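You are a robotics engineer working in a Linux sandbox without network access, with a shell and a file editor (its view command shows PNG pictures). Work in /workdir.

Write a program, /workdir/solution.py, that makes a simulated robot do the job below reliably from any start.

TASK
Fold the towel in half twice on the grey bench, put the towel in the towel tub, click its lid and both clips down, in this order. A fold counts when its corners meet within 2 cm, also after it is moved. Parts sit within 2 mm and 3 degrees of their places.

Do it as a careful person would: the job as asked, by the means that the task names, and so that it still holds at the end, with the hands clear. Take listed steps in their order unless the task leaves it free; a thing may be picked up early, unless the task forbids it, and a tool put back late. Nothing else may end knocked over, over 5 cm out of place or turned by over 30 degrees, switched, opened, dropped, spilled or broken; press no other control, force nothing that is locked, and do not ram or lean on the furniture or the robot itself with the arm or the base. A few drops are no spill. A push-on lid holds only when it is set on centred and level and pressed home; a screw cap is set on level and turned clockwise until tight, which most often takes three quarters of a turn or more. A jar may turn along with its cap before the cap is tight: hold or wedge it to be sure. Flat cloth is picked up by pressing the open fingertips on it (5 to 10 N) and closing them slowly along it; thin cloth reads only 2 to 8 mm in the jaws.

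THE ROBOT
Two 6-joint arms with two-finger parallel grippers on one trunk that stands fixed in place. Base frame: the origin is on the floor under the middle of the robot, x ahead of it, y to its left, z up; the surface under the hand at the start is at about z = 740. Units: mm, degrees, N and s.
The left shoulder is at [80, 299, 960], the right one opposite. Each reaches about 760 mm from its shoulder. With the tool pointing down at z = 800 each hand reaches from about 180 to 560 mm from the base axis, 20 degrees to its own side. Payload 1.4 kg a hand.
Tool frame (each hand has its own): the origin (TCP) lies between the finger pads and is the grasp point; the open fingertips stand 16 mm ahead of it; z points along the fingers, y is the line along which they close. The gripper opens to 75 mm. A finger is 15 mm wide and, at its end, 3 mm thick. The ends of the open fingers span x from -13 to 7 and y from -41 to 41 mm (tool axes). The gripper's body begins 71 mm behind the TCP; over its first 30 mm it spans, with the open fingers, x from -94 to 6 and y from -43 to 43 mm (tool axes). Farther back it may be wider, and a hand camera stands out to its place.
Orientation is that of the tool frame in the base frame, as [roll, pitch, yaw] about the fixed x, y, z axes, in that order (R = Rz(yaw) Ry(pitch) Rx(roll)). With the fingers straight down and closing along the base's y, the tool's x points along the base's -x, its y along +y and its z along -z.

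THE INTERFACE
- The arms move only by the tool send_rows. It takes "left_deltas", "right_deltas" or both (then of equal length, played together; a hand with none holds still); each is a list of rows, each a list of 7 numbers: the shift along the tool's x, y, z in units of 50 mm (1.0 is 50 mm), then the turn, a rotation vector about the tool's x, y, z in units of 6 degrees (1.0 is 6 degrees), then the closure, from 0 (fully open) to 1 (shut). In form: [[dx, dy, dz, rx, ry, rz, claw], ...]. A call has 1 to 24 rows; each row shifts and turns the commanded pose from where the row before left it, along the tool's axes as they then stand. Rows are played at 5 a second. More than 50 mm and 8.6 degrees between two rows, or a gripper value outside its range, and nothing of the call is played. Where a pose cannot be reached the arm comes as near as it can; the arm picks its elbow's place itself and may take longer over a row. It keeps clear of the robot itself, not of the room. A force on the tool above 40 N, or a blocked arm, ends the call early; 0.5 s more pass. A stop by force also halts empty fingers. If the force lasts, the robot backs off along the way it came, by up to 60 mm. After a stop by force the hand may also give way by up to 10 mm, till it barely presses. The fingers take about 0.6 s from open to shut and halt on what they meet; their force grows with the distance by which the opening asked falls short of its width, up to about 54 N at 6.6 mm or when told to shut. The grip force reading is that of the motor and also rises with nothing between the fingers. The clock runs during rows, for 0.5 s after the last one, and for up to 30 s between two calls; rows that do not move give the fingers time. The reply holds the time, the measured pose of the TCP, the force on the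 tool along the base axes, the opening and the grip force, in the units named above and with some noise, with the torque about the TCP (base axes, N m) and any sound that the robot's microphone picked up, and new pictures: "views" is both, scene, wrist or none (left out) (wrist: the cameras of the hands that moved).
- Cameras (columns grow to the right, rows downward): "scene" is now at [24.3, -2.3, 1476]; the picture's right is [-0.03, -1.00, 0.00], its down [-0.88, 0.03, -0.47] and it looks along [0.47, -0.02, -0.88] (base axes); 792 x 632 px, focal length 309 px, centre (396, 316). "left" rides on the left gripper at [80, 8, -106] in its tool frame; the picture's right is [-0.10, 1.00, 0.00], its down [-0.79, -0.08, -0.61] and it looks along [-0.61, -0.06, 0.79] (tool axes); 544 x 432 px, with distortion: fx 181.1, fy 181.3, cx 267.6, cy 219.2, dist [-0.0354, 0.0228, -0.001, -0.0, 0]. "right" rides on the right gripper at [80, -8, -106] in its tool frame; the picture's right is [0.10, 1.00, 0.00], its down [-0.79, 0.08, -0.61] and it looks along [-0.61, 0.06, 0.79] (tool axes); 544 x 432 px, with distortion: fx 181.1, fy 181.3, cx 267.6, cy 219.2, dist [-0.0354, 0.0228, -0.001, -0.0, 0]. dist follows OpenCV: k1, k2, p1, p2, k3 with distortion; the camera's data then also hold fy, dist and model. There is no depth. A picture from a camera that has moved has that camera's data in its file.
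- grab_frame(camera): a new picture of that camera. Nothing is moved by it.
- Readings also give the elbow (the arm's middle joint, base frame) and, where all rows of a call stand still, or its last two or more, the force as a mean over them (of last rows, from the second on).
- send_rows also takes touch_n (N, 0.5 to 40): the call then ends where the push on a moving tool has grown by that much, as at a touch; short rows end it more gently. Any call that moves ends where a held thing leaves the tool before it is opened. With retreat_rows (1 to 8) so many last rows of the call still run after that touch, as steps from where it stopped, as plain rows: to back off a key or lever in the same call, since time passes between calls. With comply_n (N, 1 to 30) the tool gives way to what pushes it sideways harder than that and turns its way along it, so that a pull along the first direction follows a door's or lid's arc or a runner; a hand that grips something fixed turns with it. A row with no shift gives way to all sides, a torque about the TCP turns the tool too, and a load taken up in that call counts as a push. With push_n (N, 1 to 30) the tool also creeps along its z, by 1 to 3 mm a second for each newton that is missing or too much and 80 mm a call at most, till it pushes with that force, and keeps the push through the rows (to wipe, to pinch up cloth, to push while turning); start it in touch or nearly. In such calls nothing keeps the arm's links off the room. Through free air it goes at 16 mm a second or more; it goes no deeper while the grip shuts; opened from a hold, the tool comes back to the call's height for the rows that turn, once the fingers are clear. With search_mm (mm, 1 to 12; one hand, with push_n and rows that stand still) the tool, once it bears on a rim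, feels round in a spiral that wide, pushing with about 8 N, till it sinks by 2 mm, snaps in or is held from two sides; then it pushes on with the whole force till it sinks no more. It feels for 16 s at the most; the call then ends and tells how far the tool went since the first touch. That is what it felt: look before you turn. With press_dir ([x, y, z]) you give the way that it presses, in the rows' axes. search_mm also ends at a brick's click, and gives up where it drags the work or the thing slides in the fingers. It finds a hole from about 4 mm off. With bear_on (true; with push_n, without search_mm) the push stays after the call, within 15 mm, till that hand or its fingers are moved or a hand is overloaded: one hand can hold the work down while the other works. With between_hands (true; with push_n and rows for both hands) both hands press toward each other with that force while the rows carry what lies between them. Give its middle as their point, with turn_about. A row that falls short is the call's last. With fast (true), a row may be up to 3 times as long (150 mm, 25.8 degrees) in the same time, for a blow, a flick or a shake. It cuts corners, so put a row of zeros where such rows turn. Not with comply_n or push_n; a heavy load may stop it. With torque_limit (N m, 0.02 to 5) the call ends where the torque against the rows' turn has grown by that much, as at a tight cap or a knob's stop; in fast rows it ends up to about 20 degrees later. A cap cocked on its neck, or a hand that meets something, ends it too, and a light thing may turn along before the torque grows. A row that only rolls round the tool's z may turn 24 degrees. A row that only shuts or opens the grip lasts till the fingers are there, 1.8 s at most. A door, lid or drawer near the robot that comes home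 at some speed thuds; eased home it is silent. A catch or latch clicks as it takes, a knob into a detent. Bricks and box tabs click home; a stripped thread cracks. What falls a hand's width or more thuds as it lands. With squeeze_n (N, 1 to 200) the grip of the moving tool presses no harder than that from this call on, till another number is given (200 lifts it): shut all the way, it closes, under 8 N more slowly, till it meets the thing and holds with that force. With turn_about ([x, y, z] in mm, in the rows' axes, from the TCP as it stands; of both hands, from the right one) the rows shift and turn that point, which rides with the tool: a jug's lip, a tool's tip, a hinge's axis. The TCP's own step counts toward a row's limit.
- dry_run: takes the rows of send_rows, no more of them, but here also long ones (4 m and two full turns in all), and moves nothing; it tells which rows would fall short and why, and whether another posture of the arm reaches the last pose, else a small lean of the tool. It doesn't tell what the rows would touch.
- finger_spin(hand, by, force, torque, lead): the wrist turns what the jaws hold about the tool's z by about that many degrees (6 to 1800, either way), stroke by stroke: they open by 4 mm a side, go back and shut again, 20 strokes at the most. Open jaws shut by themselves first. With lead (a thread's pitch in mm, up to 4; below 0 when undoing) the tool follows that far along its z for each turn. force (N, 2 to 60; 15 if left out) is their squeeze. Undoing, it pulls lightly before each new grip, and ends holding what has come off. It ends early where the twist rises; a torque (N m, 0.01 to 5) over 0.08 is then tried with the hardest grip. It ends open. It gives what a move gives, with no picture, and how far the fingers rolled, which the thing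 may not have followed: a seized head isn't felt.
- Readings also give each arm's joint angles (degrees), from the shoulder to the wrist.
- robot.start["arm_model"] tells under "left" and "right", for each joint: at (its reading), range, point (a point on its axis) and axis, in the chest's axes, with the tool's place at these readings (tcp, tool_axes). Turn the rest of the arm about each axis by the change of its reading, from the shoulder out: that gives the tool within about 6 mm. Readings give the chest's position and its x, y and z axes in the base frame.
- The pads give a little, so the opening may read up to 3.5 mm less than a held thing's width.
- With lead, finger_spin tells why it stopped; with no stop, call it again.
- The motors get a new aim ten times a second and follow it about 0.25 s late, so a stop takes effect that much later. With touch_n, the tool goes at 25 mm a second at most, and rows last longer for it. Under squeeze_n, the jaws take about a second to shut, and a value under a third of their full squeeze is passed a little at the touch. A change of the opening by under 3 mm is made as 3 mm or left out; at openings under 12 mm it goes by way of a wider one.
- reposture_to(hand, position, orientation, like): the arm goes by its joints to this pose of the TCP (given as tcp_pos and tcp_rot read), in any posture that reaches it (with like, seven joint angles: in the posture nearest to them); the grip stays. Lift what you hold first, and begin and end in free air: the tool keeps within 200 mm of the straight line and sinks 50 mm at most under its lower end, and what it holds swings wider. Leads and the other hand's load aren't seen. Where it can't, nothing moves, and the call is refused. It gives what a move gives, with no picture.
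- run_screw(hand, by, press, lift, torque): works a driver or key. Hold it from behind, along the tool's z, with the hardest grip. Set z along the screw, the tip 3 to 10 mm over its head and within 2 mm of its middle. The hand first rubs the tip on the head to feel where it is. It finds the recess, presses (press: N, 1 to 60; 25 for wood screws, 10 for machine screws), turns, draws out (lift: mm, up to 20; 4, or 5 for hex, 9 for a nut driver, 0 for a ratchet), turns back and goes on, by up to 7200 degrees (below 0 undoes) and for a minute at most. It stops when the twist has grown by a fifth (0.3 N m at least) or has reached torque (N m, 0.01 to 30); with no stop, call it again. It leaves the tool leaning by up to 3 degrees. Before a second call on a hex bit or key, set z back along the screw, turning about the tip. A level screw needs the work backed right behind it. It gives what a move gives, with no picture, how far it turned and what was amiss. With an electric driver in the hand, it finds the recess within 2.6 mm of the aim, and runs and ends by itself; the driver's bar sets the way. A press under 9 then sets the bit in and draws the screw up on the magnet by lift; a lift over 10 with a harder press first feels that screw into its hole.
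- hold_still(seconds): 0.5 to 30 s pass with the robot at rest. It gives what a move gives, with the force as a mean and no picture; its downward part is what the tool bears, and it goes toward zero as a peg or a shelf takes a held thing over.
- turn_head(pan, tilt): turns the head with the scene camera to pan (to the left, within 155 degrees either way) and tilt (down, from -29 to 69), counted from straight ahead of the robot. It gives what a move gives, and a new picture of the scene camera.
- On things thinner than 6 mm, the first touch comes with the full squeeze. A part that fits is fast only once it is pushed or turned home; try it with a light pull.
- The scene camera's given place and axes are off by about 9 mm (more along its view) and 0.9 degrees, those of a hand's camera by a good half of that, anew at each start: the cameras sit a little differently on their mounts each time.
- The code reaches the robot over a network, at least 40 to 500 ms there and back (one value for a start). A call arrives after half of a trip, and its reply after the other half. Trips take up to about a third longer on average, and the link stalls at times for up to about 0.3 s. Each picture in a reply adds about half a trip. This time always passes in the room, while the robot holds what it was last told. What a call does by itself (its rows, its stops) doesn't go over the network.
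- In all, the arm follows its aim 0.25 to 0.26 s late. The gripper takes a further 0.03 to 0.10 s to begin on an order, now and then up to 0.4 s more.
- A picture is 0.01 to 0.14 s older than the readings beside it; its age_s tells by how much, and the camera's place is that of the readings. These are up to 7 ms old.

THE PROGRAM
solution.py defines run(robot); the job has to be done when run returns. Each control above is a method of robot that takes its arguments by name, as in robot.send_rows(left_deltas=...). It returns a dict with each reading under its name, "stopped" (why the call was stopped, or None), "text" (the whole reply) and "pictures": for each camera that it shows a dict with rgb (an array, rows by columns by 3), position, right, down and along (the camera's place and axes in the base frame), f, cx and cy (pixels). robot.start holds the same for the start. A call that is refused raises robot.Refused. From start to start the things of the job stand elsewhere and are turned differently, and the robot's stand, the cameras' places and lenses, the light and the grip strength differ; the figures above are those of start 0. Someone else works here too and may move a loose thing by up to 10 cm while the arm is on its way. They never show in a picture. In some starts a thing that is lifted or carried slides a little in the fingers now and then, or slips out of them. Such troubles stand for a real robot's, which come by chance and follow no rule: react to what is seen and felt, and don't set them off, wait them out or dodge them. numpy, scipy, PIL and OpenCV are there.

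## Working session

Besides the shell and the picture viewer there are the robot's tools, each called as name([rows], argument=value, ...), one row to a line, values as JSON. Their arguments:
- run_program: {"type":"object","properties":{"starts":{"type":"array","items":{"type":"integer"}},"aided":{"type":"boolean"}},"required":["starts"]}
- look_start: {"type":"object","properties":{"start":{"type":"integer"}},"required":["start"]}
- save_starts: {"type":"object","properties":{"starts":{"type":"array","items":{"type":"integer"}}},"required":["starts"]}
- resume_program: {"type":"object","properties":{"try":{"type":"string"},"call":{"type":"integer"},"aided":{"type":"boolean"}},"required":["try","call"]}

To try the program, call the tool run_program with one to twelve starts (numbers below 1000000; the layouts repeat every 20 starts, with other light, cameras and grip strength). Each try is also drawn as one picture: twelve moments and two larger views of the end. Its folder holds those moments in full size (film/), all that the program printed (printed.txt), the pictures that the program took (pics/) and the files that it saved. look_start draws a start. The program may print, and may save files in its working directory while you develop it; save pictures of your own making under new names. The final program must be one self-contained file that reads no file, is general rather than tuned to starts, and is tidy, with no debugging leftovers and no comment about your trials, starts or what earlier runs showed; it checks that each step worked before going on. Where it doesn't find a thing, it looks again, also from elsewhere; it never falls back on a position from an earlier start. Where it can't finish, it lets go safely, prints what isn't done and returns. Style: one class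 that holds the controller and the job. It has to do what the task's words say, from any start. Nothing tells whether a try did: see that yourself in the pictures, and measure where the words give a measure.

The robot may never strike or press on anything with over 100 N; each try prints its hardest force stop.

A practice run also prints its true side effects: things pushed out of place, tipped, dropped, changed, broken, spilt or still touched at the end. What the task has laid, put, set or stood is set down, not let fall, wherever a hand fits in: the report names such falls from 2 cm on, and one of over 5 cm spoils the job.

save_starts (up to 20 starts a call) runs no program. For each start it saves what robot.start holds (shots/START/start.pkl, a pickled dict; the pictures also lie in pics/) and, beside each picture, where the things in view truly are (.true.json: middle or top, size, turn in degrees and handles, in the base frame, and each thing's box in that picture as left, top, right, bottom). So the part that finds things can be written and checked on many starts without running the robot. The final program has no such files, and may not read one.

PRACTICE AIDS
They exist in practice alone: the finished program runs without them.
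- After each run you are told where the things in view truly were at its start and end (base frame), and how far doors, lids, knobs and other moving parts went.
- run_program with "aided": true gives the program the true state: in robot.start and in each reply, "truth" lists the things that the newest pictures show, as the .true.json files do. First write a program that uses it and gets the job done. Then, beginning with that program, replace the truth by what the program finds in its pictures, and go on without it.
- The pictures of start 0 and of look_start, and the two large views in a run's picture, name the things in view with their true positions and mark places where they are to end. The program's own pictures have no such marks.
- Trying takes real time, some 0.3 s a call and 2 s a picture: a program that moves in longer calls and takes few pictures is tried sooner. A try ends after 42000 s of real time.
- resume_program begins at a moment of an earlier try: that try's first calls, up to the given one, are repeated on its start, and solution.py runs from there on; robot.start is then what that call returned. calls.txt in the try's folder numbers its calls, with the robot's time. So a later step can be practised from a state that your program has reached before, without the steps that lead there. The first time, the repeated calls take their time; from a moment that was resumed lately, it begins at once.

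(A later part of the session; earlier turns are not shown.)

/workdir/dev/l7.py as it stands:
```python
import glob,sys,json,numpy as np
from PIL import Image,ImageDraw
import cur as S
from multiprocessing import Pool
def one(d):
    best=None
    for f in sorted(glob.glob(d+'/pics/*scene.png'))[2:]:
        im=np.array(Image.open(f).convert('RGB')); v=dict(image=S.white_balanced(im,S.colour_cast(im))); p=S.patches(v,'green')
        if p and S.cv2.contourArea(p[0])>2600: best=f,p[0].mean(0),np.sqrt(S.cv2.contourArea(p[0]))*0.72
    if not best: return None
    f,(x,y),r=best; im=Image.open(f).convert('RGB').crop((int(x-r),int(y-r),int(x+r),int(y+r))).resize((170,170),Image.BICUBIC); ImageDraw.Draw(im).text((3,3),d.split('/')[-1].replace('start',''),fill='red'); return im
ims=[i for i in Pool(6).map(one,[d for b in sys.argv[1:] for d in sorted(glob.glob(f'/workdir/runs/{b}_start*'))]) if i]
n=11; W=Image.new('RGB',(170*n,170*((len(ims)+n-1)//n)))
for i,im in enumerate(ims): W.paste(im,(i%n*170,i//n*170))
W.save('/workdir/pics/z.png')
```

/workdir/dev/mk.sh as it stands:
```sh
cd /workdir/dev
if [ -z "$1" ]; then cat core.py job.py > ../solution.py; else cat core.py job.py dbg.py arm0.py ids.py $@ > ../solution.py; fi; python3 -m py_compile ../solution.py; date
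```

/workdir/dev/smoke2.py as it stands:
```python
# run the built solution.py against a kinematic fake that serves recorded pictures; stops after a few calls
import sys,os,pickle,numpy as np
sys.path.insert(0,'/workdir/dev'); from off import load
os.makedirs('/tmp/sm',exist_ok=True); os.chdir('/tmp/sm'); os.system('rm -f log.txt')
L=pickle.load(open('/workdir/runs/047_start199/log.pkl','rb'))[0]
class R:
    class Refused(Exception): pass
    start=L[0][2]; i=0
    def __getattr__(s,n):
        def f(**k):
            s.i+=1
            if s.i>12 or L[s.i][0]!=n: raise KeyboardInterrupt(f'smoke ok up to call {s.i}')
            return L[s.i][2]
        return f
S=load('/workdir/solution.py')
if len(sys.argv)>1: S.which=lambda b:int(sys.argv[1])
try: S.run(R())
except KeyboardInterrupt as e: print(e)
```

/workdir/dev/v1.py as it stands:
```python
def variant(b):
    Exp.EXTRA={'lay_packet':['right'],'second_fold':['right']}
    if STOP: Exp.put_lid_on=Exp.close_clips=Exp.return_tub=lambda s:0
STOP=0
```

View /workdir/pics/z.png

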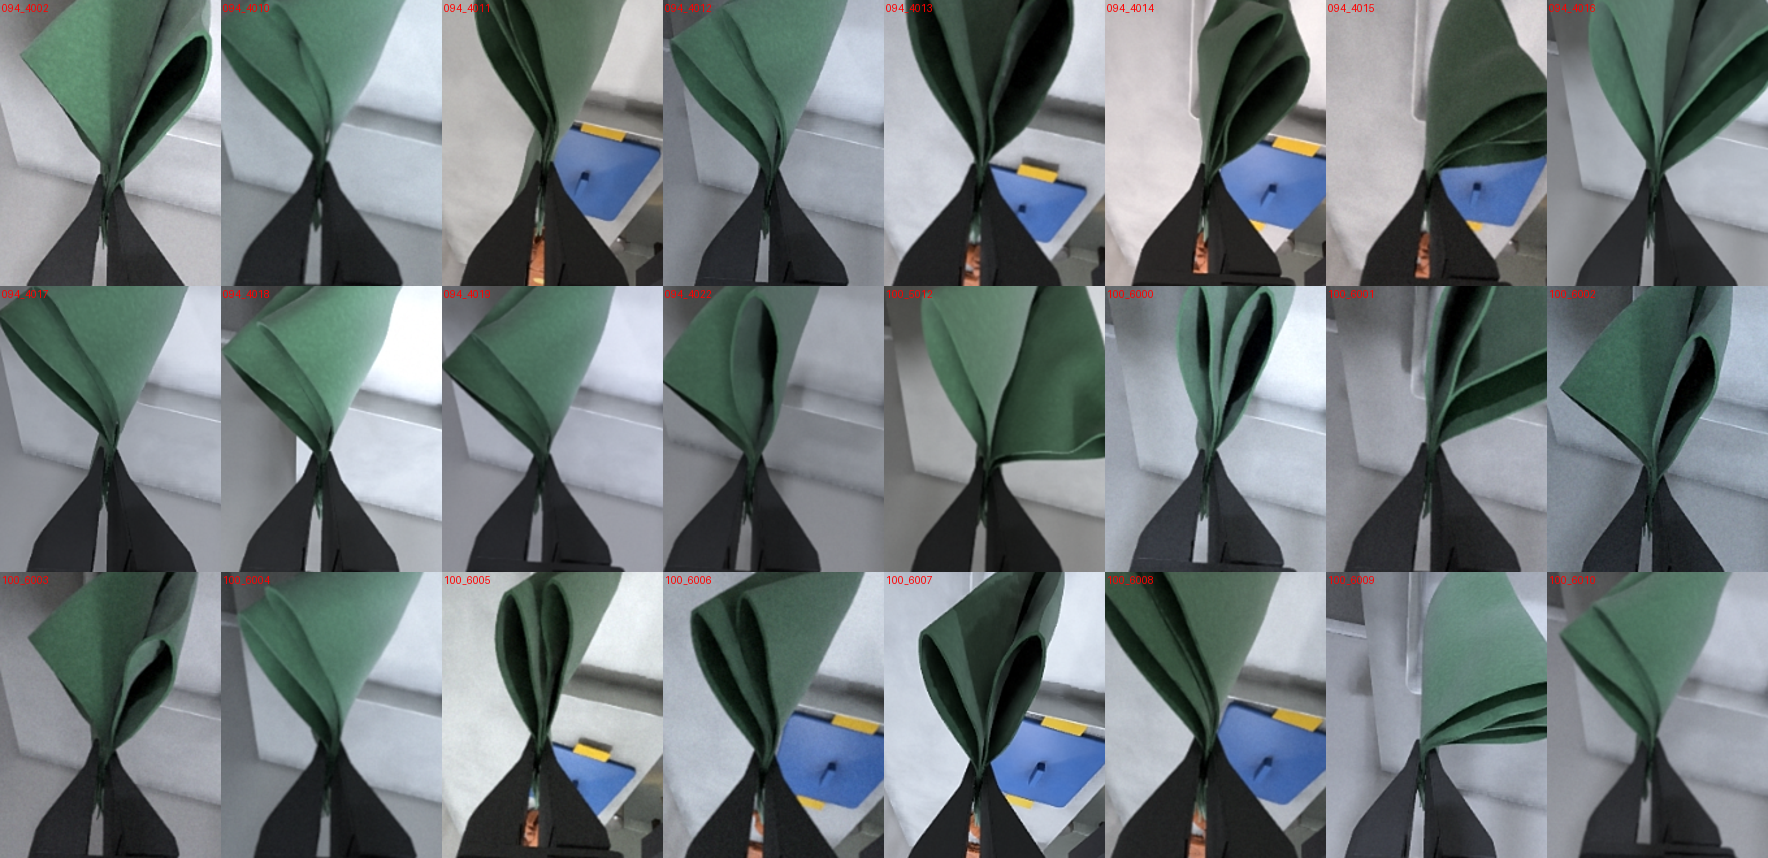

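View /workdir/pics/y.png

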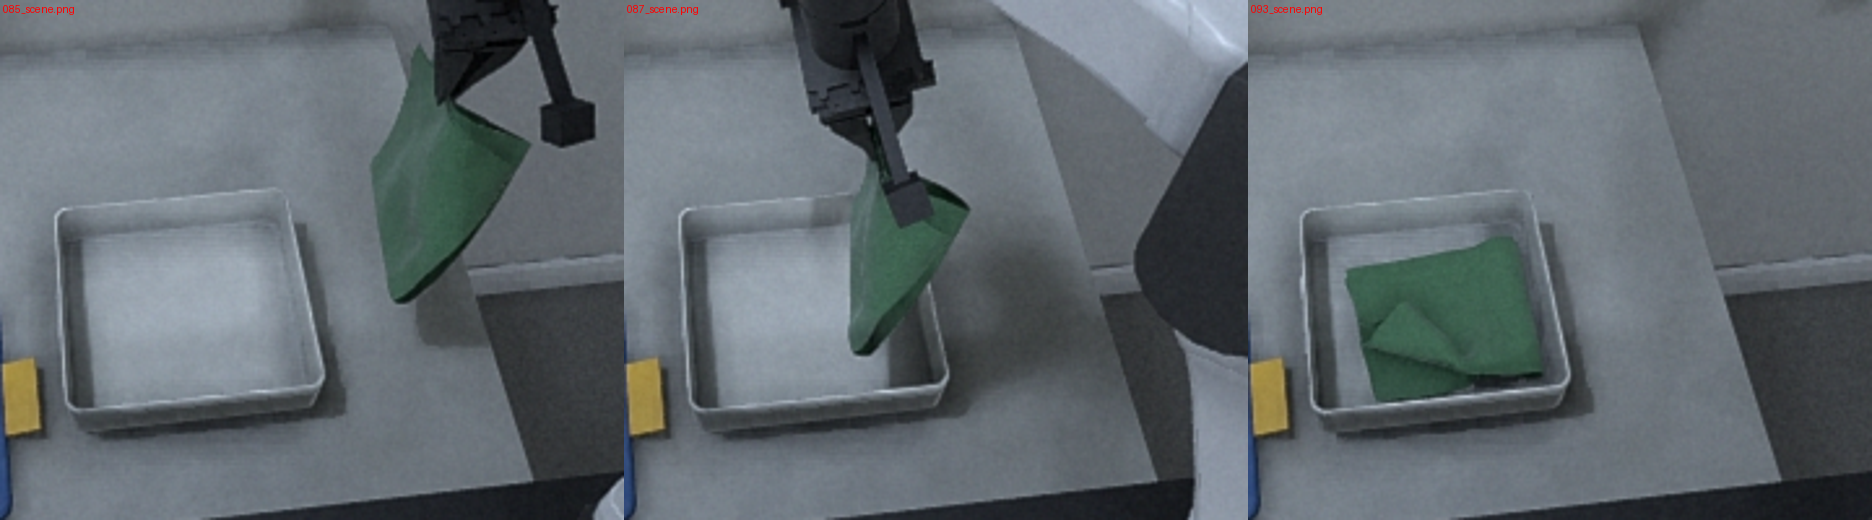

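```bash
cd /workdir/dev; python3 n2.py 077 078 088 094 2>&1 | cut -c1-110
```

```text
start lie | F1 | folded spread (side out) | turned | in tub | end | grips z/opening | slides
 300 x |  5  5 |  7 ( -2  -1) | 11 ( -2   0) |  9 (  0   6) |  9 top 20 | 7/3.0 8/5.5 | 0 1 pinches 1
 301 x |  7  7 |  8 ( -2   0) | 13 ( -1   1) | 11 (  2   6) | 11 top 20 | 7/3.1 8/4.8 | 0 2 pinches 2
 302 x |  8  6 |  6 (  1  -1) |  9 (  2   0) | 11 (  4   6) | 11 top 20 | 8/3.1 9/4.8 | 0 2 pinches 1
 305 a |  5  6 | 10 ( -2  -4) | 14 ( -2  -3) | 10 ( -4   6) | 10 top 19 | 1/2.6 5/4.8 | 0 1 pinches 1
 306 a |  8  8 |  8 ( -0  -1) | 11 ( -0   1) | 10 ( -2   6) | 10 top 18 | 10/2.8 9/5.6 | 0 1 pinches 1
 307 a |  5  7 | 11 (  0  -4) | 13 ( -2  -2) | 10 ( -0   8) | 10 top 24 | 2/2.8 9/5.0 | 1 1 pinches 1
308 -
 309 x |  6  6 | 14 ( -1 -10) | 18 ( -3 -10) |  8 ( -2  -3) |  9 top 19 | 4/2.8 7/4.6 | 0 1 pinches 1
 311 a | 10  6 | 11 ( -4  -2) | 13 ( -4   0) | 14 ( -6   2) | 13 top 23 | 6/3.2 9/4.8 | 0 1 pinches 1
 312 x |  6  6 | 15 ( -5  -4) | 11 ( -4  -3) | 11 top 14 | 0/4.1 -2/9.6 -3/12.6 -4/12.6 -2/9.2 -7/12.9 | 0 6 p
 313 a |  9  5 |  8 ( -4  -0) | 12 ( -5   1) | 13 ( -6   7) | 13 top 19 | 5/2.9 1/6.5 | 0 2 pinches 4
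 316 x |  7  6 |  8 ( -2  -2) | 11 ( -2  -0) |  8 ( -0   5) |  9 top 19 | 2/2.9 6/4.7 | 0 1 pinches 1
 308 a |  5  7 | 10 ( -1  -6) | 14 ( -0  -5) | 10 ( -4   5) | 10 top 19 | 2/2.9 8/4.9 | 0 1 pinches 1
 312 x |  5  5 | 10 ( -6  -3) | 15 ( -6  -2) |  8 ( -4   4) |  8 top 19 | 2/3.0 4/4.8 | 0 2 pinches 1
 323 x |  8  7 |  9 ( -0  -4) | 12 ( -2  -2) |  8 (  1   4) |  9 top 21 | 2/2.8 9/4.8 | 0 1 pinches 1
 324 x |  6  7 |  9 ( -2  -0) | 10 ( -3   0) |  9 ( -2   6) |  9 top 22 | 6/2.9 8/4.9 | 0 1 pinches 1
 330 x |  9  7 | 12 (  2 -10) | 15 (  2  -8) |  7 (  2   2) |  7 top 19 | 4/2.7 5/4.8 | 0 1 pinches 1
 332 x |  7  4 | 10 ( -2  -6) | 15 ( -2  -6) |  9 ( -3   0) |  8 top 19 | 3/2.9 6/4.9 | 0 3 pinches 1
 333 a |  6  5 | 10 (  0  -8) | 13 (  0  -7) | 12 ( -6   6) | 11 top 19 | -1/2.9 6/4.9 | 0 1 pinches 1
 334 a |  5  4 |  7 ( -4   0) | 10 ( -4   2) | 17 ( -4  11) | 14 top 27 | 6/3.1 8/4.9 | 1 2 pinches 2
 335 a |  6  6 | 14 ( -4  -6) | 18 ( -4  -5) |  9 ( -4   4) |  8 top 23 | 6/2.6 7/4.8 | 0 2 pinches 1
 337 x | 10  5 | 12 ( -4  -4) | 13 ( -5  -2) | 13 ( -4   6) | 11 top 19 | 1/2.9 5/4.9 | 0 1 pinches 2
 338 x |  8  7 | 15 ( -3 -10) | 17 ( -4  -9) | 12 ( -4   0) | 11 top 19 | 1/2.9 5/4.7 | 0 1 pinches 1
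 339 x |  7 11 | 10 ( -0  -4) | 13 ( -1  -4) | 10 (  1   4) | 10 top 22 | 4/2.7 4/5.1 | 0 1 pinches 2
2002 x |  8  8 |  8 (  1  -0) | 10 (  0   0) |  9 (  2   4) |  9 top 23 | 8/3.0 9/4.8 | 0 1 pinches 1
2003 x |  9  4 | 10 ( -4   1) | 11 ( -5   2) | 11 ( -3   6) | 10 top 19 | 8/3.0 9/4.8 | 1 1 pinches 1
3006 a |  5  7 |  8 (  1  -2) | 11 (  0   0) | 19 ( -2  14) | 19 top 22 | 8/2.4 5/2.7 9/5.1 | 0 2 pinches 1
3049 x |  5  7 | 12 ( -0 -10) | 16 ( -1  -8) |  8 (  1  -2) |  7 top 29 | 1/2.7 2/15.3 7/4.4 | 0 2 pinches 3
3101 x |  8  8 | 10 ( -4  -3) | 11 ( -4  -0) | 11 ( -1   8) | 12 top 21 | 4/3.0 7/5.0 | 0 1 pinches 1
3108 a |  4  6 |  9 (  0  -6) | 13 ( -0  -4) |  8 ( -2   2) |  8 top 18 | 4/2.9 7/4.9 | 0 2 pinches 1
3114 a |  7  6 | 10 ( -2  -6) | 13 ( -2  -5) |  8 ( -3   5) |  8 top 19 | 6/2.8 8/4.8 | 0 1 pinches 1
3135 a | 11  5 | 14 ( -6  -6) | 16 ( -6  -5) | 14 ( -6   3) | 12 top 19 | -0/2.9 7/5.1 | 0 1 pinches 1
73085 a |  5  5 | 11 (  0  -8) | 15 (  0  -7) | 10 ( -2   4) | 10 top 19 | 6/3.1 8/4.8 | 0 2 pinches 1
73088 a |  7  6 |  7 ( -2   0) | 10 ( -2   2) | 12 ( -4   6) | 11 top 19 | 5/3.2 4/5.0 | 0 1 pinches 3
503063 x |  5  5 |  7 ( -0  -2) | 12 ( -2  -1) | 10 (  1   6) | 10 top 20 | 9/2.9 4/16.0 10/4.8 | 0 2 pinches 
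503077 x | 10  5 | 11 ( -4  -6) | 14 ( -4  -4) |  9 ( -3  -2) |  9 top 25 | -2/2.9 7/4.7 | 0 1 pinches 1
4002 x |  5  5 | 10 (  4  -2) | 14 (  4   0) | 11 (  6   6) | 11 top 21 | 8/3.1 3/15.5 9/4.9 | 0 2 pinches 1
4010 x |  7  6 | 13 ( -2 -10) | 17 ( -2  -8) |  9 ( -4   3) |  9 top 32 | 2/2.8 6/4.5 | 0 1 pinches 1
4011 a |  9  6 | 11 (  2  -5) | 16 (  2  -2) | 17 (  0  16) | 17 top 25 | 8/3.0 3/15.5 -2/4.5 | 0 2 pinches 1
4012 x |  5  7 | 10 ( -2  -6) | 14 ( -2  -5) |  6 ( -2   0) |  6 top 19 | 4/2.9 5/4.9 | 0 1 pinches 1
4013 a |  6  6 | 13 (  0  -6) | 18 (  0  -4) |  8 ( -1   3) |  8 top 19 | -0/2.8 5/4.7 | 0 1 pinches 1
4014 a |  5 10 | 18 ( 10  -6) | 20 (  9  -6) | 12 (  8  -0) | 13 top 26 | 5/3.1 7/4.9 | 1 2 pinches 1
4015 a |  8  6 | 14 ( -1  -7) | 18 ( -2  -6) |  8 ( -3   2) |  8 top 18 | 2/2.9 8/4.8 | 0 1 pinches 1
4016 x |  5  6 |  9 ( -2  -6) | 14 ( -2  -6) | 10 ( -0   6) | 10 top 20 | 3/2.9 3/5.2 | 0 1 pinches 1
4017 x |  8  4 | 10 ( -4  -4) | 13 ( -4  -2) | 13 ( -3   4) | 13 top 21 | -1/2.9 6/4.6 | 0 1 pinches 2
4018 x |  9  7 | 11 ( -2  -4) | 13 ( -3  -3) | 10 ( -2   4) |  9 top 24 | 4/2.8 4/5.0 | 0 1 pinches 1
4019 x |  6 10 | 11 ( -2  -4) | 11 ( -3  -3) |  8 ( -2   2) |  8 top 26 | 1/2.7 5/4.6 | 0 1 pinches 1
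4022 x |  6  8 |  9 ( -2  -2) | 12 ( -3  -1) |  9 (  0   3) |  9 top 25 | 5/3.1 8/4.8 | 0 1 pinches 1
```

```bash
cd /workdir/dev; sh mk.sh v1.py; python3 smoke2.py | tail -1
```

```text
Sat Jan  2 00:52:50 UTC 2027
smoke ok up to call 13
```

run_program(starts=[816411,427732,93253,660194,248815,571636,139977,904358,355519,782263,48165,613929], aided=true)

```text
start 816411: the program ran to its end; ended at 322 s after 128 calls; force stops 0; side effects: none; picture: runs/101_start816411/film.png
truly, at the start (base frame, mm): towel middle [461.0, -158.0, 742.0], its own corners [[324.0, -340.0, 743.0], [605.0, -330.0, 741.0], [604.0, 22.0, 741.0], [309.0, 13.0, 741.0]], 94% lying open; grey bench top [519.0, 300.0, 740.0], turned -90.0 degrees; towel tub top [653.0, 190.0, 744.0], turned -9.0 degrees; towel tub middle [653.0, 190.0, 769.0], turned -9.0 degrees; blue tub lid middle [387.0, 178.0, 758.0], turned -91.0 degrees; right tub clip middle [384.0, 46.0, 754.0], turned to 99.9 degrees (shut 0.0, open 100.0); left tub clip middle [389.0, 311.0, 754.0], turned to 99.9 degrees (shut 0.0, open 100.0); crumpled t-shirt middle [422.0, 495.0, 770.0], its own corners (two of the hem, then the upper outer ends) [[345.0, 515.0, 742.0], [411.0, 466.0, 744.0], [410.0, 409.0, 741.0], [367.0, 584.0, 741.0]], the middle of its top edge [521.0, 470.0, 749.0], 18% lying open
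truly, at the end (base frame, mm): grey bench top [519.0, 300.0, 740.0], turned -90.0 degrees; towel tub middle [651.0, 175.0, 769.0], turned -12.0 degrees; blue tub lid middle [651.0, 175.0, 808.0], turned -11.0 degrees; crumpled t-shirt middle [422.0, 495.0, 770.0], its own corners (two of the hem, then the upper outer ends) [[345.0, 515.0, 742.0], [411.0, 466.0, 744.0], [410.0, 409.0, 741.0], [367.0, 584.0, 741.0]], the middle of its top edge [521.0, 470.0, 749.0], 18% lying open; folded orange t-shirt middle [422.0, 785.0, 771.0], turned -89.0 degrees; folded orange t-shirt middle [431.0, 778.0, 750.0], turned -91.0 degrees
truly, parts that move: right tub clip turns from 0 (shut) to 100 (open) degrees: 99.9 at the start, -0 to 99.9 on the way, -0 at the end; left tub clip turns from 0 (shut) to 100 (open) degrees: 99.9 at the start, -0 to 99.9 on the way, -0 at the end; mailer front wall turns from 90 (shut) to 0 (open) degrees: 0 at the start, 0 to 0 on the way, 0 at the end
The towel lies folded in the tub, and the lid and both clips are down.

start 427732: the program ran to its end; ended at 321 s after 141 calls; force stops 0; side effects: none; picture: runs/101_start427732/film.png
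truly, at the start (base frame, mm): towel middle [360.0, -105.0, 742.0], its own corners [[204.0, -270.0, 743.0], [483.0, -292.0, 741.0], [522.0, 57.0, 741.0], [228.0, 82.0, 741.0]], 94% lying open; grey bench top [469.0, 350.0, 740.0], turned -90.0 degrees; towel tub top [602.0, 313.0, 744.0], turned -81.0 degrees; towel tub middle [602.0, 313.0, 769.0], turned -81.0 degrees; blue tub lid middle [350.0, 229.0, 758.0], turned -92.0 degrees; left tub clip middle [355.0, 362.0, 754.0], turned to 99.9 degrees (shut 0.0, open 100.0); right tub clip middle [345.0, 97.0, 754.0], turned to 99.9 degrees (shut 0.0, open 100.0); crumpled t-shirt middle [372.0, 545.0, 770.0], its own corners (two of the hem, then the upper outer ends) [[295.0, 565.0, 742.0], [361.0, 516.0, 744.0], [360.0, 459.0, 741.0], [317.0, 634.0, 741.0]], the middle of its top edge [471.0, 520.0, 749.0], 18% lying open
truly, at the end (base frame, mm): grey bench top [469.0, 350.0, 740.0], turned -90.0 degrees; towel tub middle [585.0, 321.0, 769.0], turned -81.0 degrees; blue tub lid middle [585.0, 321.0, 808.0], turned -81.0 degrees; crumpled t-shirt middle [372.0, 545.0, 770.0], its own corners (two of the hem, then the upper outer ends) [[295.0, 565.0, 742.0], [361.0, 516.0, 744.0], [360.0, 459.0, 741.0], [317.0, 634.0, 741.0]], the middle of its top edge [471.0, 520.0, 749.0], 18% lying open; folded orange t-shirt middle [372.0, 835.0, 771.0], turned -89.0 degrees; folded orange t-shirt middle [381.0, 828.0, 750.0], turned -91.0 degrees; left tub clip middle [566.0, 440.0, 785.0], turned to -0.0 degrees (shut 0.0, open 100.0)
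truly, parts that move: left tub clip turns from 0 (shut) to 100 (open) degrees: 99.9 at the start, -0 to 99.9 on the way, -0 at the end; right tub clip turns from 0 (shut) to 100 (open) degrees: 99.9 at the start, -0 to 99.9 on the way, -0 at the end
The towel lies folded in the tub, and the lid and both clips are down.

start 93253: the program ran to its end; ended at 340 s after 128 calls; force stops 0; side effects: none; picture: runs/101_start93253/film.png
truly, at the start (base frame, mm): towel middle [405.0, -31.0, 742.0], its own corners [[252.0, -199.0, 743.0], [532.0, -215.0, 741.0], [564.0, 135.0, 741.0], [270.0, 153.0, 741.0]], 94% lying open; grey bench top [519.0, 400.0, 740.0], turned -90.0 degrees; towel tub top [643.0, 328.0, 744.0], turned -7.0 degrees; towel tub middle [643.0, 328.0, 769.0], turned -7.0 degrees; blue tub lid middle [387.0, 296.0, 758.0], turned -92.0 degrees; right tub clip middle [382.0, 163.0, 754.0], turned to 99.9 degrees (shut 0.0, open 100.0); left tub clip middle [392.0, 428.0, 754.0], turned to 99.9 degrees (shut 0.0, open 100.0); crumpled t-shirt middle [422.0, 595.0, 770.0], its own corners (two of the hem, then the upper outer ends) [[345.0, 615.0, 742.0], [411.0, 566.0, 744.0], [410.0, 509.0, 741.0], [367.0, 684.0, 741.0]], the middle of its top edge [521.0, 570.0, 749.0], 18% lying open
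truly, at the end (base frame, mm): grey bench top [519.0, 400.0, 740.0], turned -90.0 degrees; towel tub middle [627.0, 329.0, 769.0], turned -7.0 degrees; blue tub lid middle [627.0, 329.0, 808.0], turned -7.0 degrees; crumpled t-shirt middle [422.0, 595.0, 770.0], its own corners (two of the hem, then the upper outer ends) [[345.0, 615.0, 742.0], [411.0, 566.0, 744.0], [410.0, 509.0, 741.0], [367.0, 684.0, 741.0]], the middle of its top edge [521.0, 570.0, 749.0], 18% lying open; left tub clip middle [507.0, 343.0, 785.0], turned to -0.0 degrees (shut 0.0, open 100.0); folded orange t-shirt middle [422.0, 885.0, 771.0], turned -89.0 degrees; folded orange t-shirt middle [431.0, 878.0, 750.0], turned -91.0 degrees
truly, parts that move: right tub clip turns from 0 (shut) to 100 (open) degrees: 99.9 at the start, -0 to 99.9 on the way, -0 at the end; left tub clip turns from 0 (shut) to 100 (open) degrees: 99.9 at the start, -0 to 99.9 on the way, -0 at the end; mailer front wall turns from 90 (shut) to 0 (open) degrees: 0 at the start, 0 to 0 on the way, 0 at the end
The towel lies folded in the tub, and the lid and both clips are down.

start 660194: the program ran to its end; ended at 317 s after 123 calls; force stops 0; side effects: none; picture: runs/101_start660194/film.png
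truly, at the start (base frame, mm): towel middle [414.0, -149.0, 742.0], its own corners [[266.0, -321.0, 743.0], [546.0, -330.0, 741.0], [569.0, 21.0, 741.0], [274.0, 32.0, 741.0]], 94% lying open; grey bench top [519.0, 300.0, 740.0], turned -90.0 degrees; towel tub top [643.0, 203.0, 744.0], turned -171.0 degrees; towel tub middle [643.0, 203.0, 769.0], turned -171.0 degrees; blue tub lid middle [380.0, 209.0, 758.0], turned -91.0 degrees; right tub clip middle [378.0, 76.0, 754.0], turned to 99.9 degrees (shut 0.0, open 100.0); crumpled t-shirt middle [422.0, 495.0, 770.0], its own corners (two of the hem, then the upper outer ends) [[345.0, 515.0, 742.0], [411.0, 466.0, 744.0], [410.0, 409.0, 741.0], [367.0, 584.0, 741.0]], the middle of its top edge [521.0, 470.0, 749.0], 18% lying open; left tub clip middle [383.0, 341.0, 754.0], turned to 99.9 degrees (shut 0.0, open 100.0); folded orange t-shirt middle [422.0, 785.0, 771.0], turned -89.0 degrees; folded orange t-shirt middle [431.0, 778.0, 750.0], turned -91.0 degrees
truly, at the end (base frame, mm): grey bench top [519.0, 300.0, 740.0], turned -90.0 degrees; towel tub middle [633.0, 194.0, 769.0], turned -171.0 degrees; blue tub lid middle [633.0, 194.0, 808.0], turned 9.0 degrees; crumpled t-shirt middle [422.0, 495.0, 770.0], its own corners (two of the hem, then the upper outer ends) [[345.0, 515.0, 742.0], [411.0, 466.0, 744.0], [410.0, 409.0, 741.0], [367.0, 584.0, 741.0]], the middle of its top edge [521.0, 470.0, 749.0], 18% lying open; folded orange t-shirt middle [422.0, 785.0, 771.0], turned -89.0 degrees; folded orange t-shirt middle [431.0, 778.0, 750.0], turned -91.0 degrees
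truly, parts that move: right tub clip turns from 0 (shut) to 100 (open) degrees: 99.9 at the start, -0 to 99.9 on the way, -0 at the end; left tub clip turns from 0 (shut) to 100 (open) degrees: 99.9 at the start, -0 to 99.9 on the way, -0 at the end; mailer front wall turns from 90 (shut) to 0 (open) degrees: 0 at the start, 0 to 0 on the way, 0 at the end
The towel lies folded in the tub, and the lid and both clips are down.

start 248815: the program ran to its end; ended at 330 s after 133 calls; force stops 0; side effects: none; picture: runs/101_start248815/film.png
truly, at the start (base frame, mm): towel middle [518.0, -155.0, 742.0], its own corners [[375.0, -332.0, 743.0], [656.0, -332.0, 741.0], [667.0, 20.0, 741.0], [372.0, 21.0, 741.0]], 94% lying open; grey bench top [569.0, 300.0, 740.0], turned -90.0 degrees; towel tub top [696.0, 251.0, 744.0], turned 6.0 degrees; towel tub middle [696.0, 251.0, 769.0], turned 6.0 degrees; blue tub lid middle [429.0, 185.0, 758.0], turned -84.0 degrees; right tub clip middle [442.0, 53.0, 754.0], turned to 99.9 degrees (shut 0.0, open 100.0); left tub clip middle [416.0, 316.0, 754.0], turned to 99.9 degrees (shut 0.0, open 100.0); crumpled t-shirt middle [472.0, 495.0, 770.0], its own corners (two of the hem, then the upper outer ends) [[395.0, 515.0, 742.0], [461.0, 466.0, 744.0], [460.0, 409.0, 741.0], [417.0, 584.0, 741.0]], the middle of its top edge [571.0, 470.0, 749.0], 18% lying open
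truly, at the end (base frame, mm): grey bench top [569.0, 300.0, 740.0], turned -90.0 degrees; towel tub middle [689.0, 252.0, 769.0], turned 6.0 degrees; blue tub lid middle [689.0, 252.0, 808.0], turned 6.0 degrees; crumpled t-shirt middle [472.0, 495.0, 770.0], its own corners (two of the hem, then the upper outer ends) [[395.0, 515.0, 742.0], [461.0, 466.0, 744.0], [460.0, 409.0, 741.0], [417.0, 584.0, 741.0]], the middle of its top edge [571.0, 470.0, 749.0], 18% lying open; folded orange t-shirt middle [472.0, 785.0, 771.0], turned -89.0 degrees; folded orange t-shirt middle [481.0, 778.0, 750.0], turned -91.0 degrees
truly, parts that move: right tub clip turns from 0 (shut) to 100 (open) degrees: 99.9 at the start, -0 to 99.9 on the way, -0 at the end; left tub clip turns from 0 (shut) to 100 (open) degrees: 99.9 at the start, -0 to 99.9 on the way, -0 at the end; mailer right front ear turns from 90 (shut) to 0 (open) degrees: -0 at the start, -0 to -0 on the way, -0 at the end; mailer front wall turns from 90 (shut) to 0 (open) degrees: 0 at the start, 0 to 0 on the way, 0 at the end
The towel lies folded in the tub, and the lid and both clips are down.

start 571636: the program ran to its end; ended at 334 s after 134 calls; force stops 0; side effects: none; picture: runs/101_start571636/film.png
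truly, at the start (base frame, mm): towel middle [395.0, -116.0, 742.0], its own corners [[253.0, -294.0, 743.0], [534.0, -292.0, 741.0], [543.0, 59.0, 741.0], [248.0, 59.0, 741.0]], 93% lying open; grey bench top [469.0, 350.0, 740.0], turned -90.0 degrees; towel tub top [600.0, 267.0, 744.0], turned -85.0 degrees; towel tub middle [600.0, 267.0, 769.0], turned -85.0 degrees; blue tub lid middle [336.0, 231.0, 758.0], turned 84.0 degrees; left tub clip middle [322.0, 99.0, 754.0], turned to 99.8 degrees (shut 0.0, open 100.0); right tub clip middle [350.0, 363.0, 754.0], turned to 99.8 degrees (shut 0.0, open 100.0); crumpled t-shirt middle [372.0, 545.0, 770.0], its own corners (two of the hem, then the upper outer ends) [[295.0, 565.0, 742.0], [361.0, 516.0, 744.0], [360.0, 459.0, 741.0], [317.0, 634.0, 741.0]], the middle of its top edge [471.0, 520.0, 749.0], 18% lying open
truly, at the end (base frame, mm): grey bench top [469.0, 350.0, 740.0], turned -90.0 degrees; towel tub middle [585.0, 266.0, 769.0], turned -84.0 degrees; blue tub lid middle [585.0, 266.0, 808.0], turned 96.0 degrees; crumpled t-shirt middle [372.0, 545.0, 770.0], its own corners (two of the hem, then the upper outer ends) [[295.0, 565.0, 742.0], [361.0, 516.0, 744.0], [360.0, 459.0, 741.0], [317.0, 634.0, 741.0]], the middle of its top edge [471.0, 520.0, 749.0], 18% lying open; folded orange t-shirt middle [372.0, 835.0, 771.0], turned -89.0 degrees; folded orange t-shirt middle [381.0, 828.0, 750.0], turned -91.0 degrees; right tub clip middle [572.0, 386.0, 785.0], turned to -0.0 degrees (shut 0.0, open 100.0)
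truly, parts that move: left tub clip turns from 0 (shut) to 100 (open) degrees: 99.8 at the start, -0 to 99.8 on the way, -0 at the end; right tub clip turns from 0 (shut) to 100 (open) degrees: 99.8 at the start, -0 to 99.8 on the way, -0 at the end
The towel lies folded in the tub, and the lid and both clips are down.

start 139977: the program ran to its end; ended at 290 s after 121 calls; force stops 0; side effects: none; picture: runs/101_start139977/film.png
truly, at the start (base frame, mm): towel middle [428.0, -167.0, 742.0], its own corners [[268.0, -328.0, 743.0], [547.0, -357.0, 741.0], [594.0, -9.0, 741.0], [301.0, 23.0, 741.0]], 94% lying open; grey bench top [469.0, 250.0, 740.0], turned -90.0 degrees; towel tub top [607.0, 186.0, 744.0], turned -84.0 degrees; towel tub middle [607.0, 186.0, 769.0], turned -84.0 degrees; blue tub lid middle [346.0, 156.0, 758.0], turned -89.0 degrees; right tub clip middle [349.0, 23.0, 754.0], turned to 99.9 degrees (shut 0.0, open 100.0); left tub clip middle [343.0, 288.0, 754.0], turned to 99.9 degrees (shut 0.0, open 100.0); crumpled t-shirt middle [372.0, 445.0, 770.0], its own corners (two of the hem, then the upper outer ends) [[295.0, 465.0, 742.0], [361.0, 416.0, 744.0], [360.0, 359.0, 741.0], [317.0, 534.0, 741.0]], the middle of its top edge [471.0, 420.0, 749.0], 18% lying open
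truly, at the end (base frame, mm): grey bench top [469.0, 250.0, 740.0], turned -90.0 degrees; towel tub middle [599.0, 185.0, 769.0], turned -84.0 degrees; blue tub lid middle [599.0, 185.0, 808.0], turned -84.0 degrees; crumpled t-shirt middle [372.0, 445.0, 770.0], its own corners (two of the hem, then the upper outer ends) [[295.0, 465.0, 742.0], [361.0, 416.0, 744.0], [360.0, 359.0, 741.0], [317.0, 534.0, 741.0]], the middle of its top edge [471.0, 420.0, 749.0], 18% lying open; folded orange t-shirt middle [372.0, 735.0, 771.0], turned -89.0 degrees; folded orange t-shirt middle [381.0, 728.0, 750.0], turned -91.0 degrees
truly, parts that move: right tub clip turns from 0 (shut) to 100 (open) degrees: 99.9 at the start, -0 to 99.9 on the way, -0 at the end; left tub clip turns from 0 (shut) to 100 (open) degrees: 99.9 at the start, -0 to 99.9 on the way, -0 at the end
The towel lies folded in the tub, and the lid and both clips are down.

start 904358: the program ran to its end; ended at 280 s after 126 calls; force stops 0; side effects: none; picture: runs/101_start904358/film.png
truly, at the start (base frame, mm): towel middle [460.0, -4.0, 742.0], its own corners [[305.0, -170.0, 743.0], [585.0, -190.0, 741.0], [621.0, 160.0, 741.0], [327.0, 182.0, 741.0]], 94% lying open; grey bench top [519.0, 450.0, 740.0], turned -90.0 degrees; towel tub top [646.0, 409.0, 744.0], turned -101.0 degrees; towel tub middle [646.0, 409.0, 769.0], turned -101.0 degrees; blue tub lid middle [390.0, 349.0, 758.0], turned -89.0 degrees; right tub clip middle [392.0, 216.0, 754.0], turned to 99.9 degrees (shut 0.0, open 100.0); left tub clip middle [388.0, 482.0, 754.0], turned to 99.9 degrees (shut 0.0, open 100.0); crumpled t-shirt middle [422.0, 645.0, 770.0], its own corners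 (two of the hem, then the upper outer ends) [[345.0, 665.0, 742.0], [411.0, 616.0, 744.0], [410.0, 559.0, 741.0], [367.0, 734.0, 741.0]], the middle of its top edge [521.0, 620.0, 749.0], 18% lying open
truly, at the end (base frame, mm): grey bench top [519.0, 450.0, 740.0], turned -90.0 degrees; towel tub middle [642.0, 403.0, 769.0], turned -101.0 degrees; blue tub lid middle [642.0, 403.0, 808.0], turned -101.0 degrees; crumpled t-shirt middle [422.0, 645.0, 770.0], its own corners (two of the hem, then the upper outer ends) [[345.0, 665.0, 742.0], [411.0, 616.0, 744.0], [410.0, 559.0, 741.0], [367.0, 734.0, 741.0]], the middle of its top edge [521.0, 620.0, 749.0], 18% lying open
truly, parts that move: right tub clip turns from 0 (shut) to 100 (open) degrees: 99.9 at the start, -0 to 99.9 on the way, -0 at the end; left tub clip turns from 0 (shut) to 100 (open) degrees: 99.9 at the start, -0 to 99.9 on the way, -0 at the end; mailer right front ear turns from 90 (shut) to 0 (open) degrees: -0 at the start, -0 to -0 on the way, -0 at the end; mailer front wall turns from 90 (shut) to 0 (open) degrees: 0 at the start, 0 to 0 on the way, 0 at the end
The towel lies folded in the tub, and the lid and both clips are down.

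start 355519: the program ran to its end; ended at 279 s after 126 calls; force stops 0; side effects: none; picture: runs/101_start355519/film.png
truly, at the start (base frame, mm): towel middle [370.0, -190.0, 742.0], its own corners [[233.0, -372.0, 743.0], [513.0, -362.0, 741.0], [513.0, -11.0, 741.0], [218.0, -19.0, 741.0]], 94% lying open; grey bench top [469.0, 250.0, 740.0], turned -90.0 degrees; towel tub top [620.0, 154.0, 744.0], turned -92.0 degrees; towel tub middle [620.0, 154.0, 769.0], turned -92.0 degrees; blue tub lid middle [355.0, 149.0, 758.0], turned -92.0 degrees; crumpled t-shirt middle [372.0, 445.0, 770.0], its own corners (two of the hem, then the upper outer ends) [[295.0, 465.0, 742.0], [361.0, 416.0, 744.0], [360.0, 359.0, 741.0], [317.0, 534.0, 741.0]], the middle of its top edge [471.0, 420.0, 749.0], 18% lying open; right tub clip middle [351.0, 17.0, 754.0], turned to 99.9 degrees (shut 0.0, open 100.0); left tub clip middle [359.0, 282.0, 754.0], turned to 99.9 degrees (shut 0.0, open 100.0); folded orange t-shirt middle [372.0, 735.0, 771.0], turned -89.0 degrees; folded orange t-shirt middle [381.0, 728.0, 750.0], turned -91.0 degrees
truly, at the end (base frame, mm): grey bench top [469.0, 250.0, 740.0], turned -90.0 degrees; towel tub middle [607.0, 149.0, 769.0], turned -91.0 degrees; blue tub lid middle [607.0, 149.0, 808.0], turned -91.0 degrees; crumpled t-shirt middle [372.0, 445.0, 770.0], its own corners (two of the hem, then the upper outer ends) [[295.0, 465.0, 742.0], [361.0, 416.0, 744.0], [360.0, 359.0, 741.0], [317.0, 534.0, 741.0]], the middle of its top edge [471.0, 420.0, 749.0], 18% lying open; folded orange t-shirt middle [372.0, 735.0, 771.0], turned -89.0 degrees; folded orange t-shirt middle [381.0, 728.0,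 750.0], turned -91.0 degrees
truly, parts that move: right tub clip turns from 0 (shut) to 100 (open) degrees: 99.9 at the start, -0 to 99.9 on the way, -0 at the end; left tub clip turns from 0 (shut) to 100 (open) degrees: 99.9 at the start, -0 to 99.9 on the way, -0 at the end
The towel lies folded in the tub, and the lid and both clips are down.

start 782263: the program ran to its end; ended at 306 s after 124 calls; force stops 0; side effects: none; picture: runs/101_start782263/film.png
truly, at the start (base frame, mm): towel middle [463.0, -212.0, 742.0], its own corners [[319.0, -388.0, 743.0], [600.0, -389.0, 741.0], [613.0, -38.0, 741.0], [318.0, -35.0, 741.0]], 95% lying open; grey bench top [519.0, 250.0, 740.0], turned -90.0 degrees; towel tub top [652.0, 154.0, 744.0], turned 69.0 degrees; towel tub middle [652.0, 154.0, 769.0], turned 69.0 degrees; blue tub lid middle [389.0, 155.0, 758.0], turned -90.0 degrees; crumpled t-shirt middle [422.0, 445.0, 770.0], its own corners (two of the hem, then the upper outer ends) [[345.0, 465.0, 742.0], [411.0, 416.0, 744.0], [410.0, 359.0, 741.0], [367.0, 534.0, 741.0]], the middle of its top edge [521.0, 420.0, 749.0], 18% lying open; right tub clip middle [389.0, 22.0, 754.0], turned to 99.9 degrees (shut 0.0, open 100.0); left tub clip middle [389.0, 288.0, 754.0], turned to 99.9 degrees (shut 0.0, open 100.0); folded orange t-shirt middle [422.0, 735.0, 771.0], turned -89.0 degrees; folded orange t-shirt middle [431.0, 728.0, 750.0], turned -91.0 degrees
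truly, at the end (base frame, mm): grey bench top [519.0, 250.0, 740.0], turned -90.0 degrees; towel tub middle [651.0, 138.0, 769.0], turned 69.0 degrees; blue tub lid middle [651.0, 138.0, 808.0], turned -111.0 degrees; crumpled t-shirt middle [422.0, 445.0, 770.0], its own corners (two of the hem, then the upper outer ends) [[345.0, 465.0, 742.0], [411.0, 416.0, 744.0], [410.0, 359.0, 741.0], [367.0, 534.0, 741.0]], the middle of its top edge [521.0, 420.0, 749.0], 18% lying open; folded orange t-shirt middle [422.0, 735.0, 771.0], turned -89.0 degrees; folded orange t-shirt middle [431.0, 728.0, 750.0], turned -91.0 degrees
truly, parts that move: right tub clip turns from 0 (shut) to 100 (open) degrees: 99.9 at the start, -0 to 99.9 on the way, -0 at the end; left tub clip turns from 0 (shut) to 100 (open) degrees: 99.9 at the start, -0 to 99.9 on the way, -0 at the end; mailer front wall turns from 90 (shut) to 0 (open) degrees: 0 at the start, 0 to 0 on the way, 0 at the end
The towel lies folded in the tub, and the lid and both clips are down.

start 48165: the program ran to its end; ended at 320 s after 130 calls; force stops 0; side effects: none; picture: runs/101_start48165/film.png
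truly, at the start (base frame, mm): towel middle [407.0, -41.0, 742.0], its own corners [[253.0, -208.0, 743.0], [532.0, -227.0, 741.0], [568.0, 123.0, 741.0], [273.0, 145.0, 741.0]], 94% lying open; grey bench top [519.0, 400.0, 740.0], turned -90.0 degrees; towel tub top [672.0, 378.0, 744.0], turned -8.0 degrees; towel tub middle [672.0, 378.0, 769.0], turned -8.0 degrees; blue tub lid middle [380.0, 329.0, 758.0], turned -95.0 degrees; left tub clip middle [391.0, 461.0, 754.0], turned to 99.9 degrees (shut 0.0, open 100.0); right tub clip middle [369.0, 197.0, 754.0], turned to 99.9 degrees (shut 0.0, open 100.0); crumpled t-shirt middle [422.0, 595.0, 770.0], its own corners (two of the hem, then the upper outer ends) [[345.0, 615.0, 742.0], [411.0, 566.0, 744.0], [410.0, 509.0, 741.0], [367.0, 684.0, 741.0]], the middle of its top edge [521.0, 570.0, 749.0], 18% lying open
truly, at the end (base frame, mm): grey bench top [519.0, 400.0, 740.0], turned -90.0 degrees; towel tub middle [665.0, 371.0, 769.0], turned -9.0 degrees; blue tub lid middle [665.0, 371.0, 808.0], turned -9.0 degrees; crumpled t-shirt middle [422.0, 595.0, 770.0], its own corners (two of the hem, then the upper outer ends) [[345.0, 615.0, 742.0], [411.0, 566.0, 744.0], [410.0, 509.0, 741.0], [367.0, 684.0, 741.0]], the middle of its top edge [521.0, 570.0, 749.0], 18% lying open; left tub clip middle [546.0, 391.0, 785.0], turned to -0.0 degrees (shut 0.0, open 100.0); folded orange t-shirt middle [422.0, 885.0, 771.0], turned -89.0 degrees; folded orange t-shirt middle [431.0, 878.0, 750.0], turned -91.0 degrees
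truly, parts that move: left tub clip turns from 0 (shut) to 100 (open) degrees: 99.9 at the start, -0 to 99.9 on the way, -0 at the end; right tub clip turns from 0 (shut) to 100 (open) degrees: 99.9 at the start, -0 to 99.9 on the way, -0 at the end; mailer front wall turns from 90 (shut) to 0 (open) degrees: 0 at the start, 0 to 0 on the way, 0 at the end
The towel lies folded in the tub, and the lid and both clips are down.

start 613929: the program ran to its end; ended at 392 s after 174 calls; force stops 0; side effects: none; picture: runs/101_start613929/film.png
truly, at the start (base frame, mm): towel middle [477.0, -39.0, 742.0], its own corners [[327.0, -210.0, 743.0], [607.0, -221.0, 741.0], [634.0, 129.0, 741.0], [339.0, 143.0, 741.0]], 94% lying open; grey bench top [519.0, 400.0, 740.0], turned -90.0 degrees; towel tub top [657.0, 331.0, 744.0], turned -100.0 degrees; towel tub middle [657.0, 331.0, 769.0], turned -100.0 degrees; blue tub lid middle [384.0, 353.0, 758.0], turned -88.0 degrees; right tub clip middle [388.0, 221.0, 754.0], turned to 99.9 degrees (shut 0.0, open 100.0); left tub clip middle [380.0, 486.0, 754.0], turned to 99.9 degrees (shut 0.0, open 100.0); crumpled t-shirt middle [422.0, 595.0, 770.0], its own corners (two of the hem, then the upper outer ends) [[345.0, 615.0, 742.0], [411.0, 566.0, 744.0], [410.0, 509.0, 741.0], [367.0, 684.0, 741.0]], the middle of its top edge [521.0, 570.0, 749.0], 18% lying open
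truly, at the end (base frame, mm): grey bench top [519.0, 400.0, 740.0], turned -90.0 degrees; towel tub middle [659.0, 312.0, 769.0], turned -102.0 degrees; blue tub lid middle [659.0, 312.0, 808.0], turned -102.0 degrees; crumpled t-shirt middle [422.0, 595.0, 770.0], its own corners (two of the hem, then the upper outer ends) [[345.0, 615.0, 742.0], [411.0, 566.0, 744.0], [410.0, 509.0, 741.0], [367.0, 684.0, 741.0]], the middle of its top edge [521.0, 570.0, 749.0], 18% lying open; folded orange t-shirt middle [422.0, 885.0, 771.0], turned -89.0 degrees; folded orange t-shirt middle [431.0, 878.0, 750.0], turned -91.0 degrees
truly, parts that move: right tub clip turns from 0 (shut) to 100 (open) degrees: 99.9 at the start, -0 to 99.9 on the way, -0 at the end; left tub clip turns from 0 (shut) to 100 (open) degrees: 99.9 at the start, -0 to 99.9 on the way, -0 at the end; mailer right front ear turns from 90 (shut) to 0 (open) degrees: -0 at the start, -0 to -0 on the way, -0 at the end; mailer front wall turns from 90 (shut) to 0 (open) degrees: 0 at the start, 0 to 0 on the way, 0 at the end
The towel lies folded in the tub, and the lid and both clips are down.
```

```bash
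cd /workdir/dev; python3 n2.py 101 | cut -c1-120; grep -h "see_pinch (left" ../runs/100_start6009/log.txt | tr '\n' ';'; echo; grep -h "see_pinch (left" ../runs/101_start613929/log.txt | tr '\n' ';'; python3 l7.py 101
```

```text
start lie | F1 | folded spread (side out) | turned | in tub | end | grips z/opening | slides
48165 a |  7  7 |  7 ( -0  -1) | 11 ( -1  -0) |  9 ( -2   6) |  9 top 18 | 4/2.7 6/4.9 | 0 2 pinches 1
93253 a | 13  6 | 13 ( -5  -4) | 14 ( -5  -2) | 14 ( -8   5) | 14 top 23 | 2/2.7 5/4.8 | 0 1 pinches 1
139977 x |  5  7 | 10 ( -4  -6) | 14 ( -4  -5) |  9 ( -4   4) |  9 top 19 | 1/2.7 7/4.8 | 0 1 pinches 1
248815 a |  9  6 | 12 (  0  -6) | 17 (  0  -5) |  8 ( -1   0) |  8 top 18 | 2/3.0 7/4.9 | 0 2 pinches 1
355519 x |  9  4 |  9 ( -2  -4) | 12 ( -2  -2) | 10 ( -1   4) | 10 top 19 | 4/2.9 6/5.0 | 0 1 pinches 1
427732 x | 15  4 | 16 ( -8  -2) | 18 ( -8  -1) | 15 ( -7   2) | 15 top 25 | 1/2.8 5/4.8 | 0 2 pinches 1
571636 x |  6  6 | 10 (  1  -2) | 13 (  0   0) |  9 (  1   5) |  8 top 18 | 4/3.0 5/5.0 | 0 1 pinches 2
613929 x |  4  6 | 12 ( -1  -3) | 13 ( -2  -2) |  8 (  0   4) |  8 top 28 | 5/3.0 6/5.0 | 1 1 pinches 4
660194 a |  5  7 |  8 ( -2  -2) | 13 ( -2  -2) | 10 ( -4   4) |  9 top 19 | 6/2.8 8/4.8 | 0 1 pinches 1
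782263 x |  5  5 |  9 (  2  -2) | 11 (  2  -1) |  9 (  2   4) |  8 top 19 | 8/3.0 6/6.5 | 0 1 pinches 1
816411 a |  8  9 | 10 ( -2  -3) | 13 ( -2  -2) | 11 ( -3   6) | 11 top 17 | 6/2.8 6/5.5 | 0 1 pinches 1
904358 x |  6  5 | 14 (  2  -9) | 17 (  2  -9) |  9 (  2  -1) |  9 top 19 | -4/2.7 3/4.9 | 0 1 pinches 1
    see_pinch (left (299 -2.8 4.7) 38);    see_pinch (left (299 0.75 5.0) 38);    see_pinch (left (293 -14.5 2.0) 0.00);    see_pinch (left (296 -0.82 -4.7) 39);    see_pinch (left (250 8.6 18.0) 1.6);    see_pinch (left (293 -1.0 2.7) 39);    see_pinch (left (287 -15.0 -0.77) 0.00);    see_pinch (left (292 0.13 -5.5) 39);    see_pinch (left (262 2.1 5.5) 1.9);
    see_pinch (left (299 -1.4 5.3) 38);    see_pinch (left (299 -0.46 5.2) 38);    see_pinch (left (265 -4.8 22.3) 1.7);    see_pinch (left (295 -1.7 -1.4) 39);    see_pinch (left (295 -1.1 -1.7) 39);    see_pinch (left (262 0.87 26.6) 1.7);    see_pinch (left (293 -1.3 -3.3) 39);    see_pinch (left (294 -1.2 -3.2) 39);    see_pinch (left (267 -8.2 24.6) 1.7);    see_pinch (left (293 1.8 4.0) 39);    see_pinch (left (293 -0.29 3.1) 39);    see_pinch (left (262 2.1 8.0) 2.0);
```

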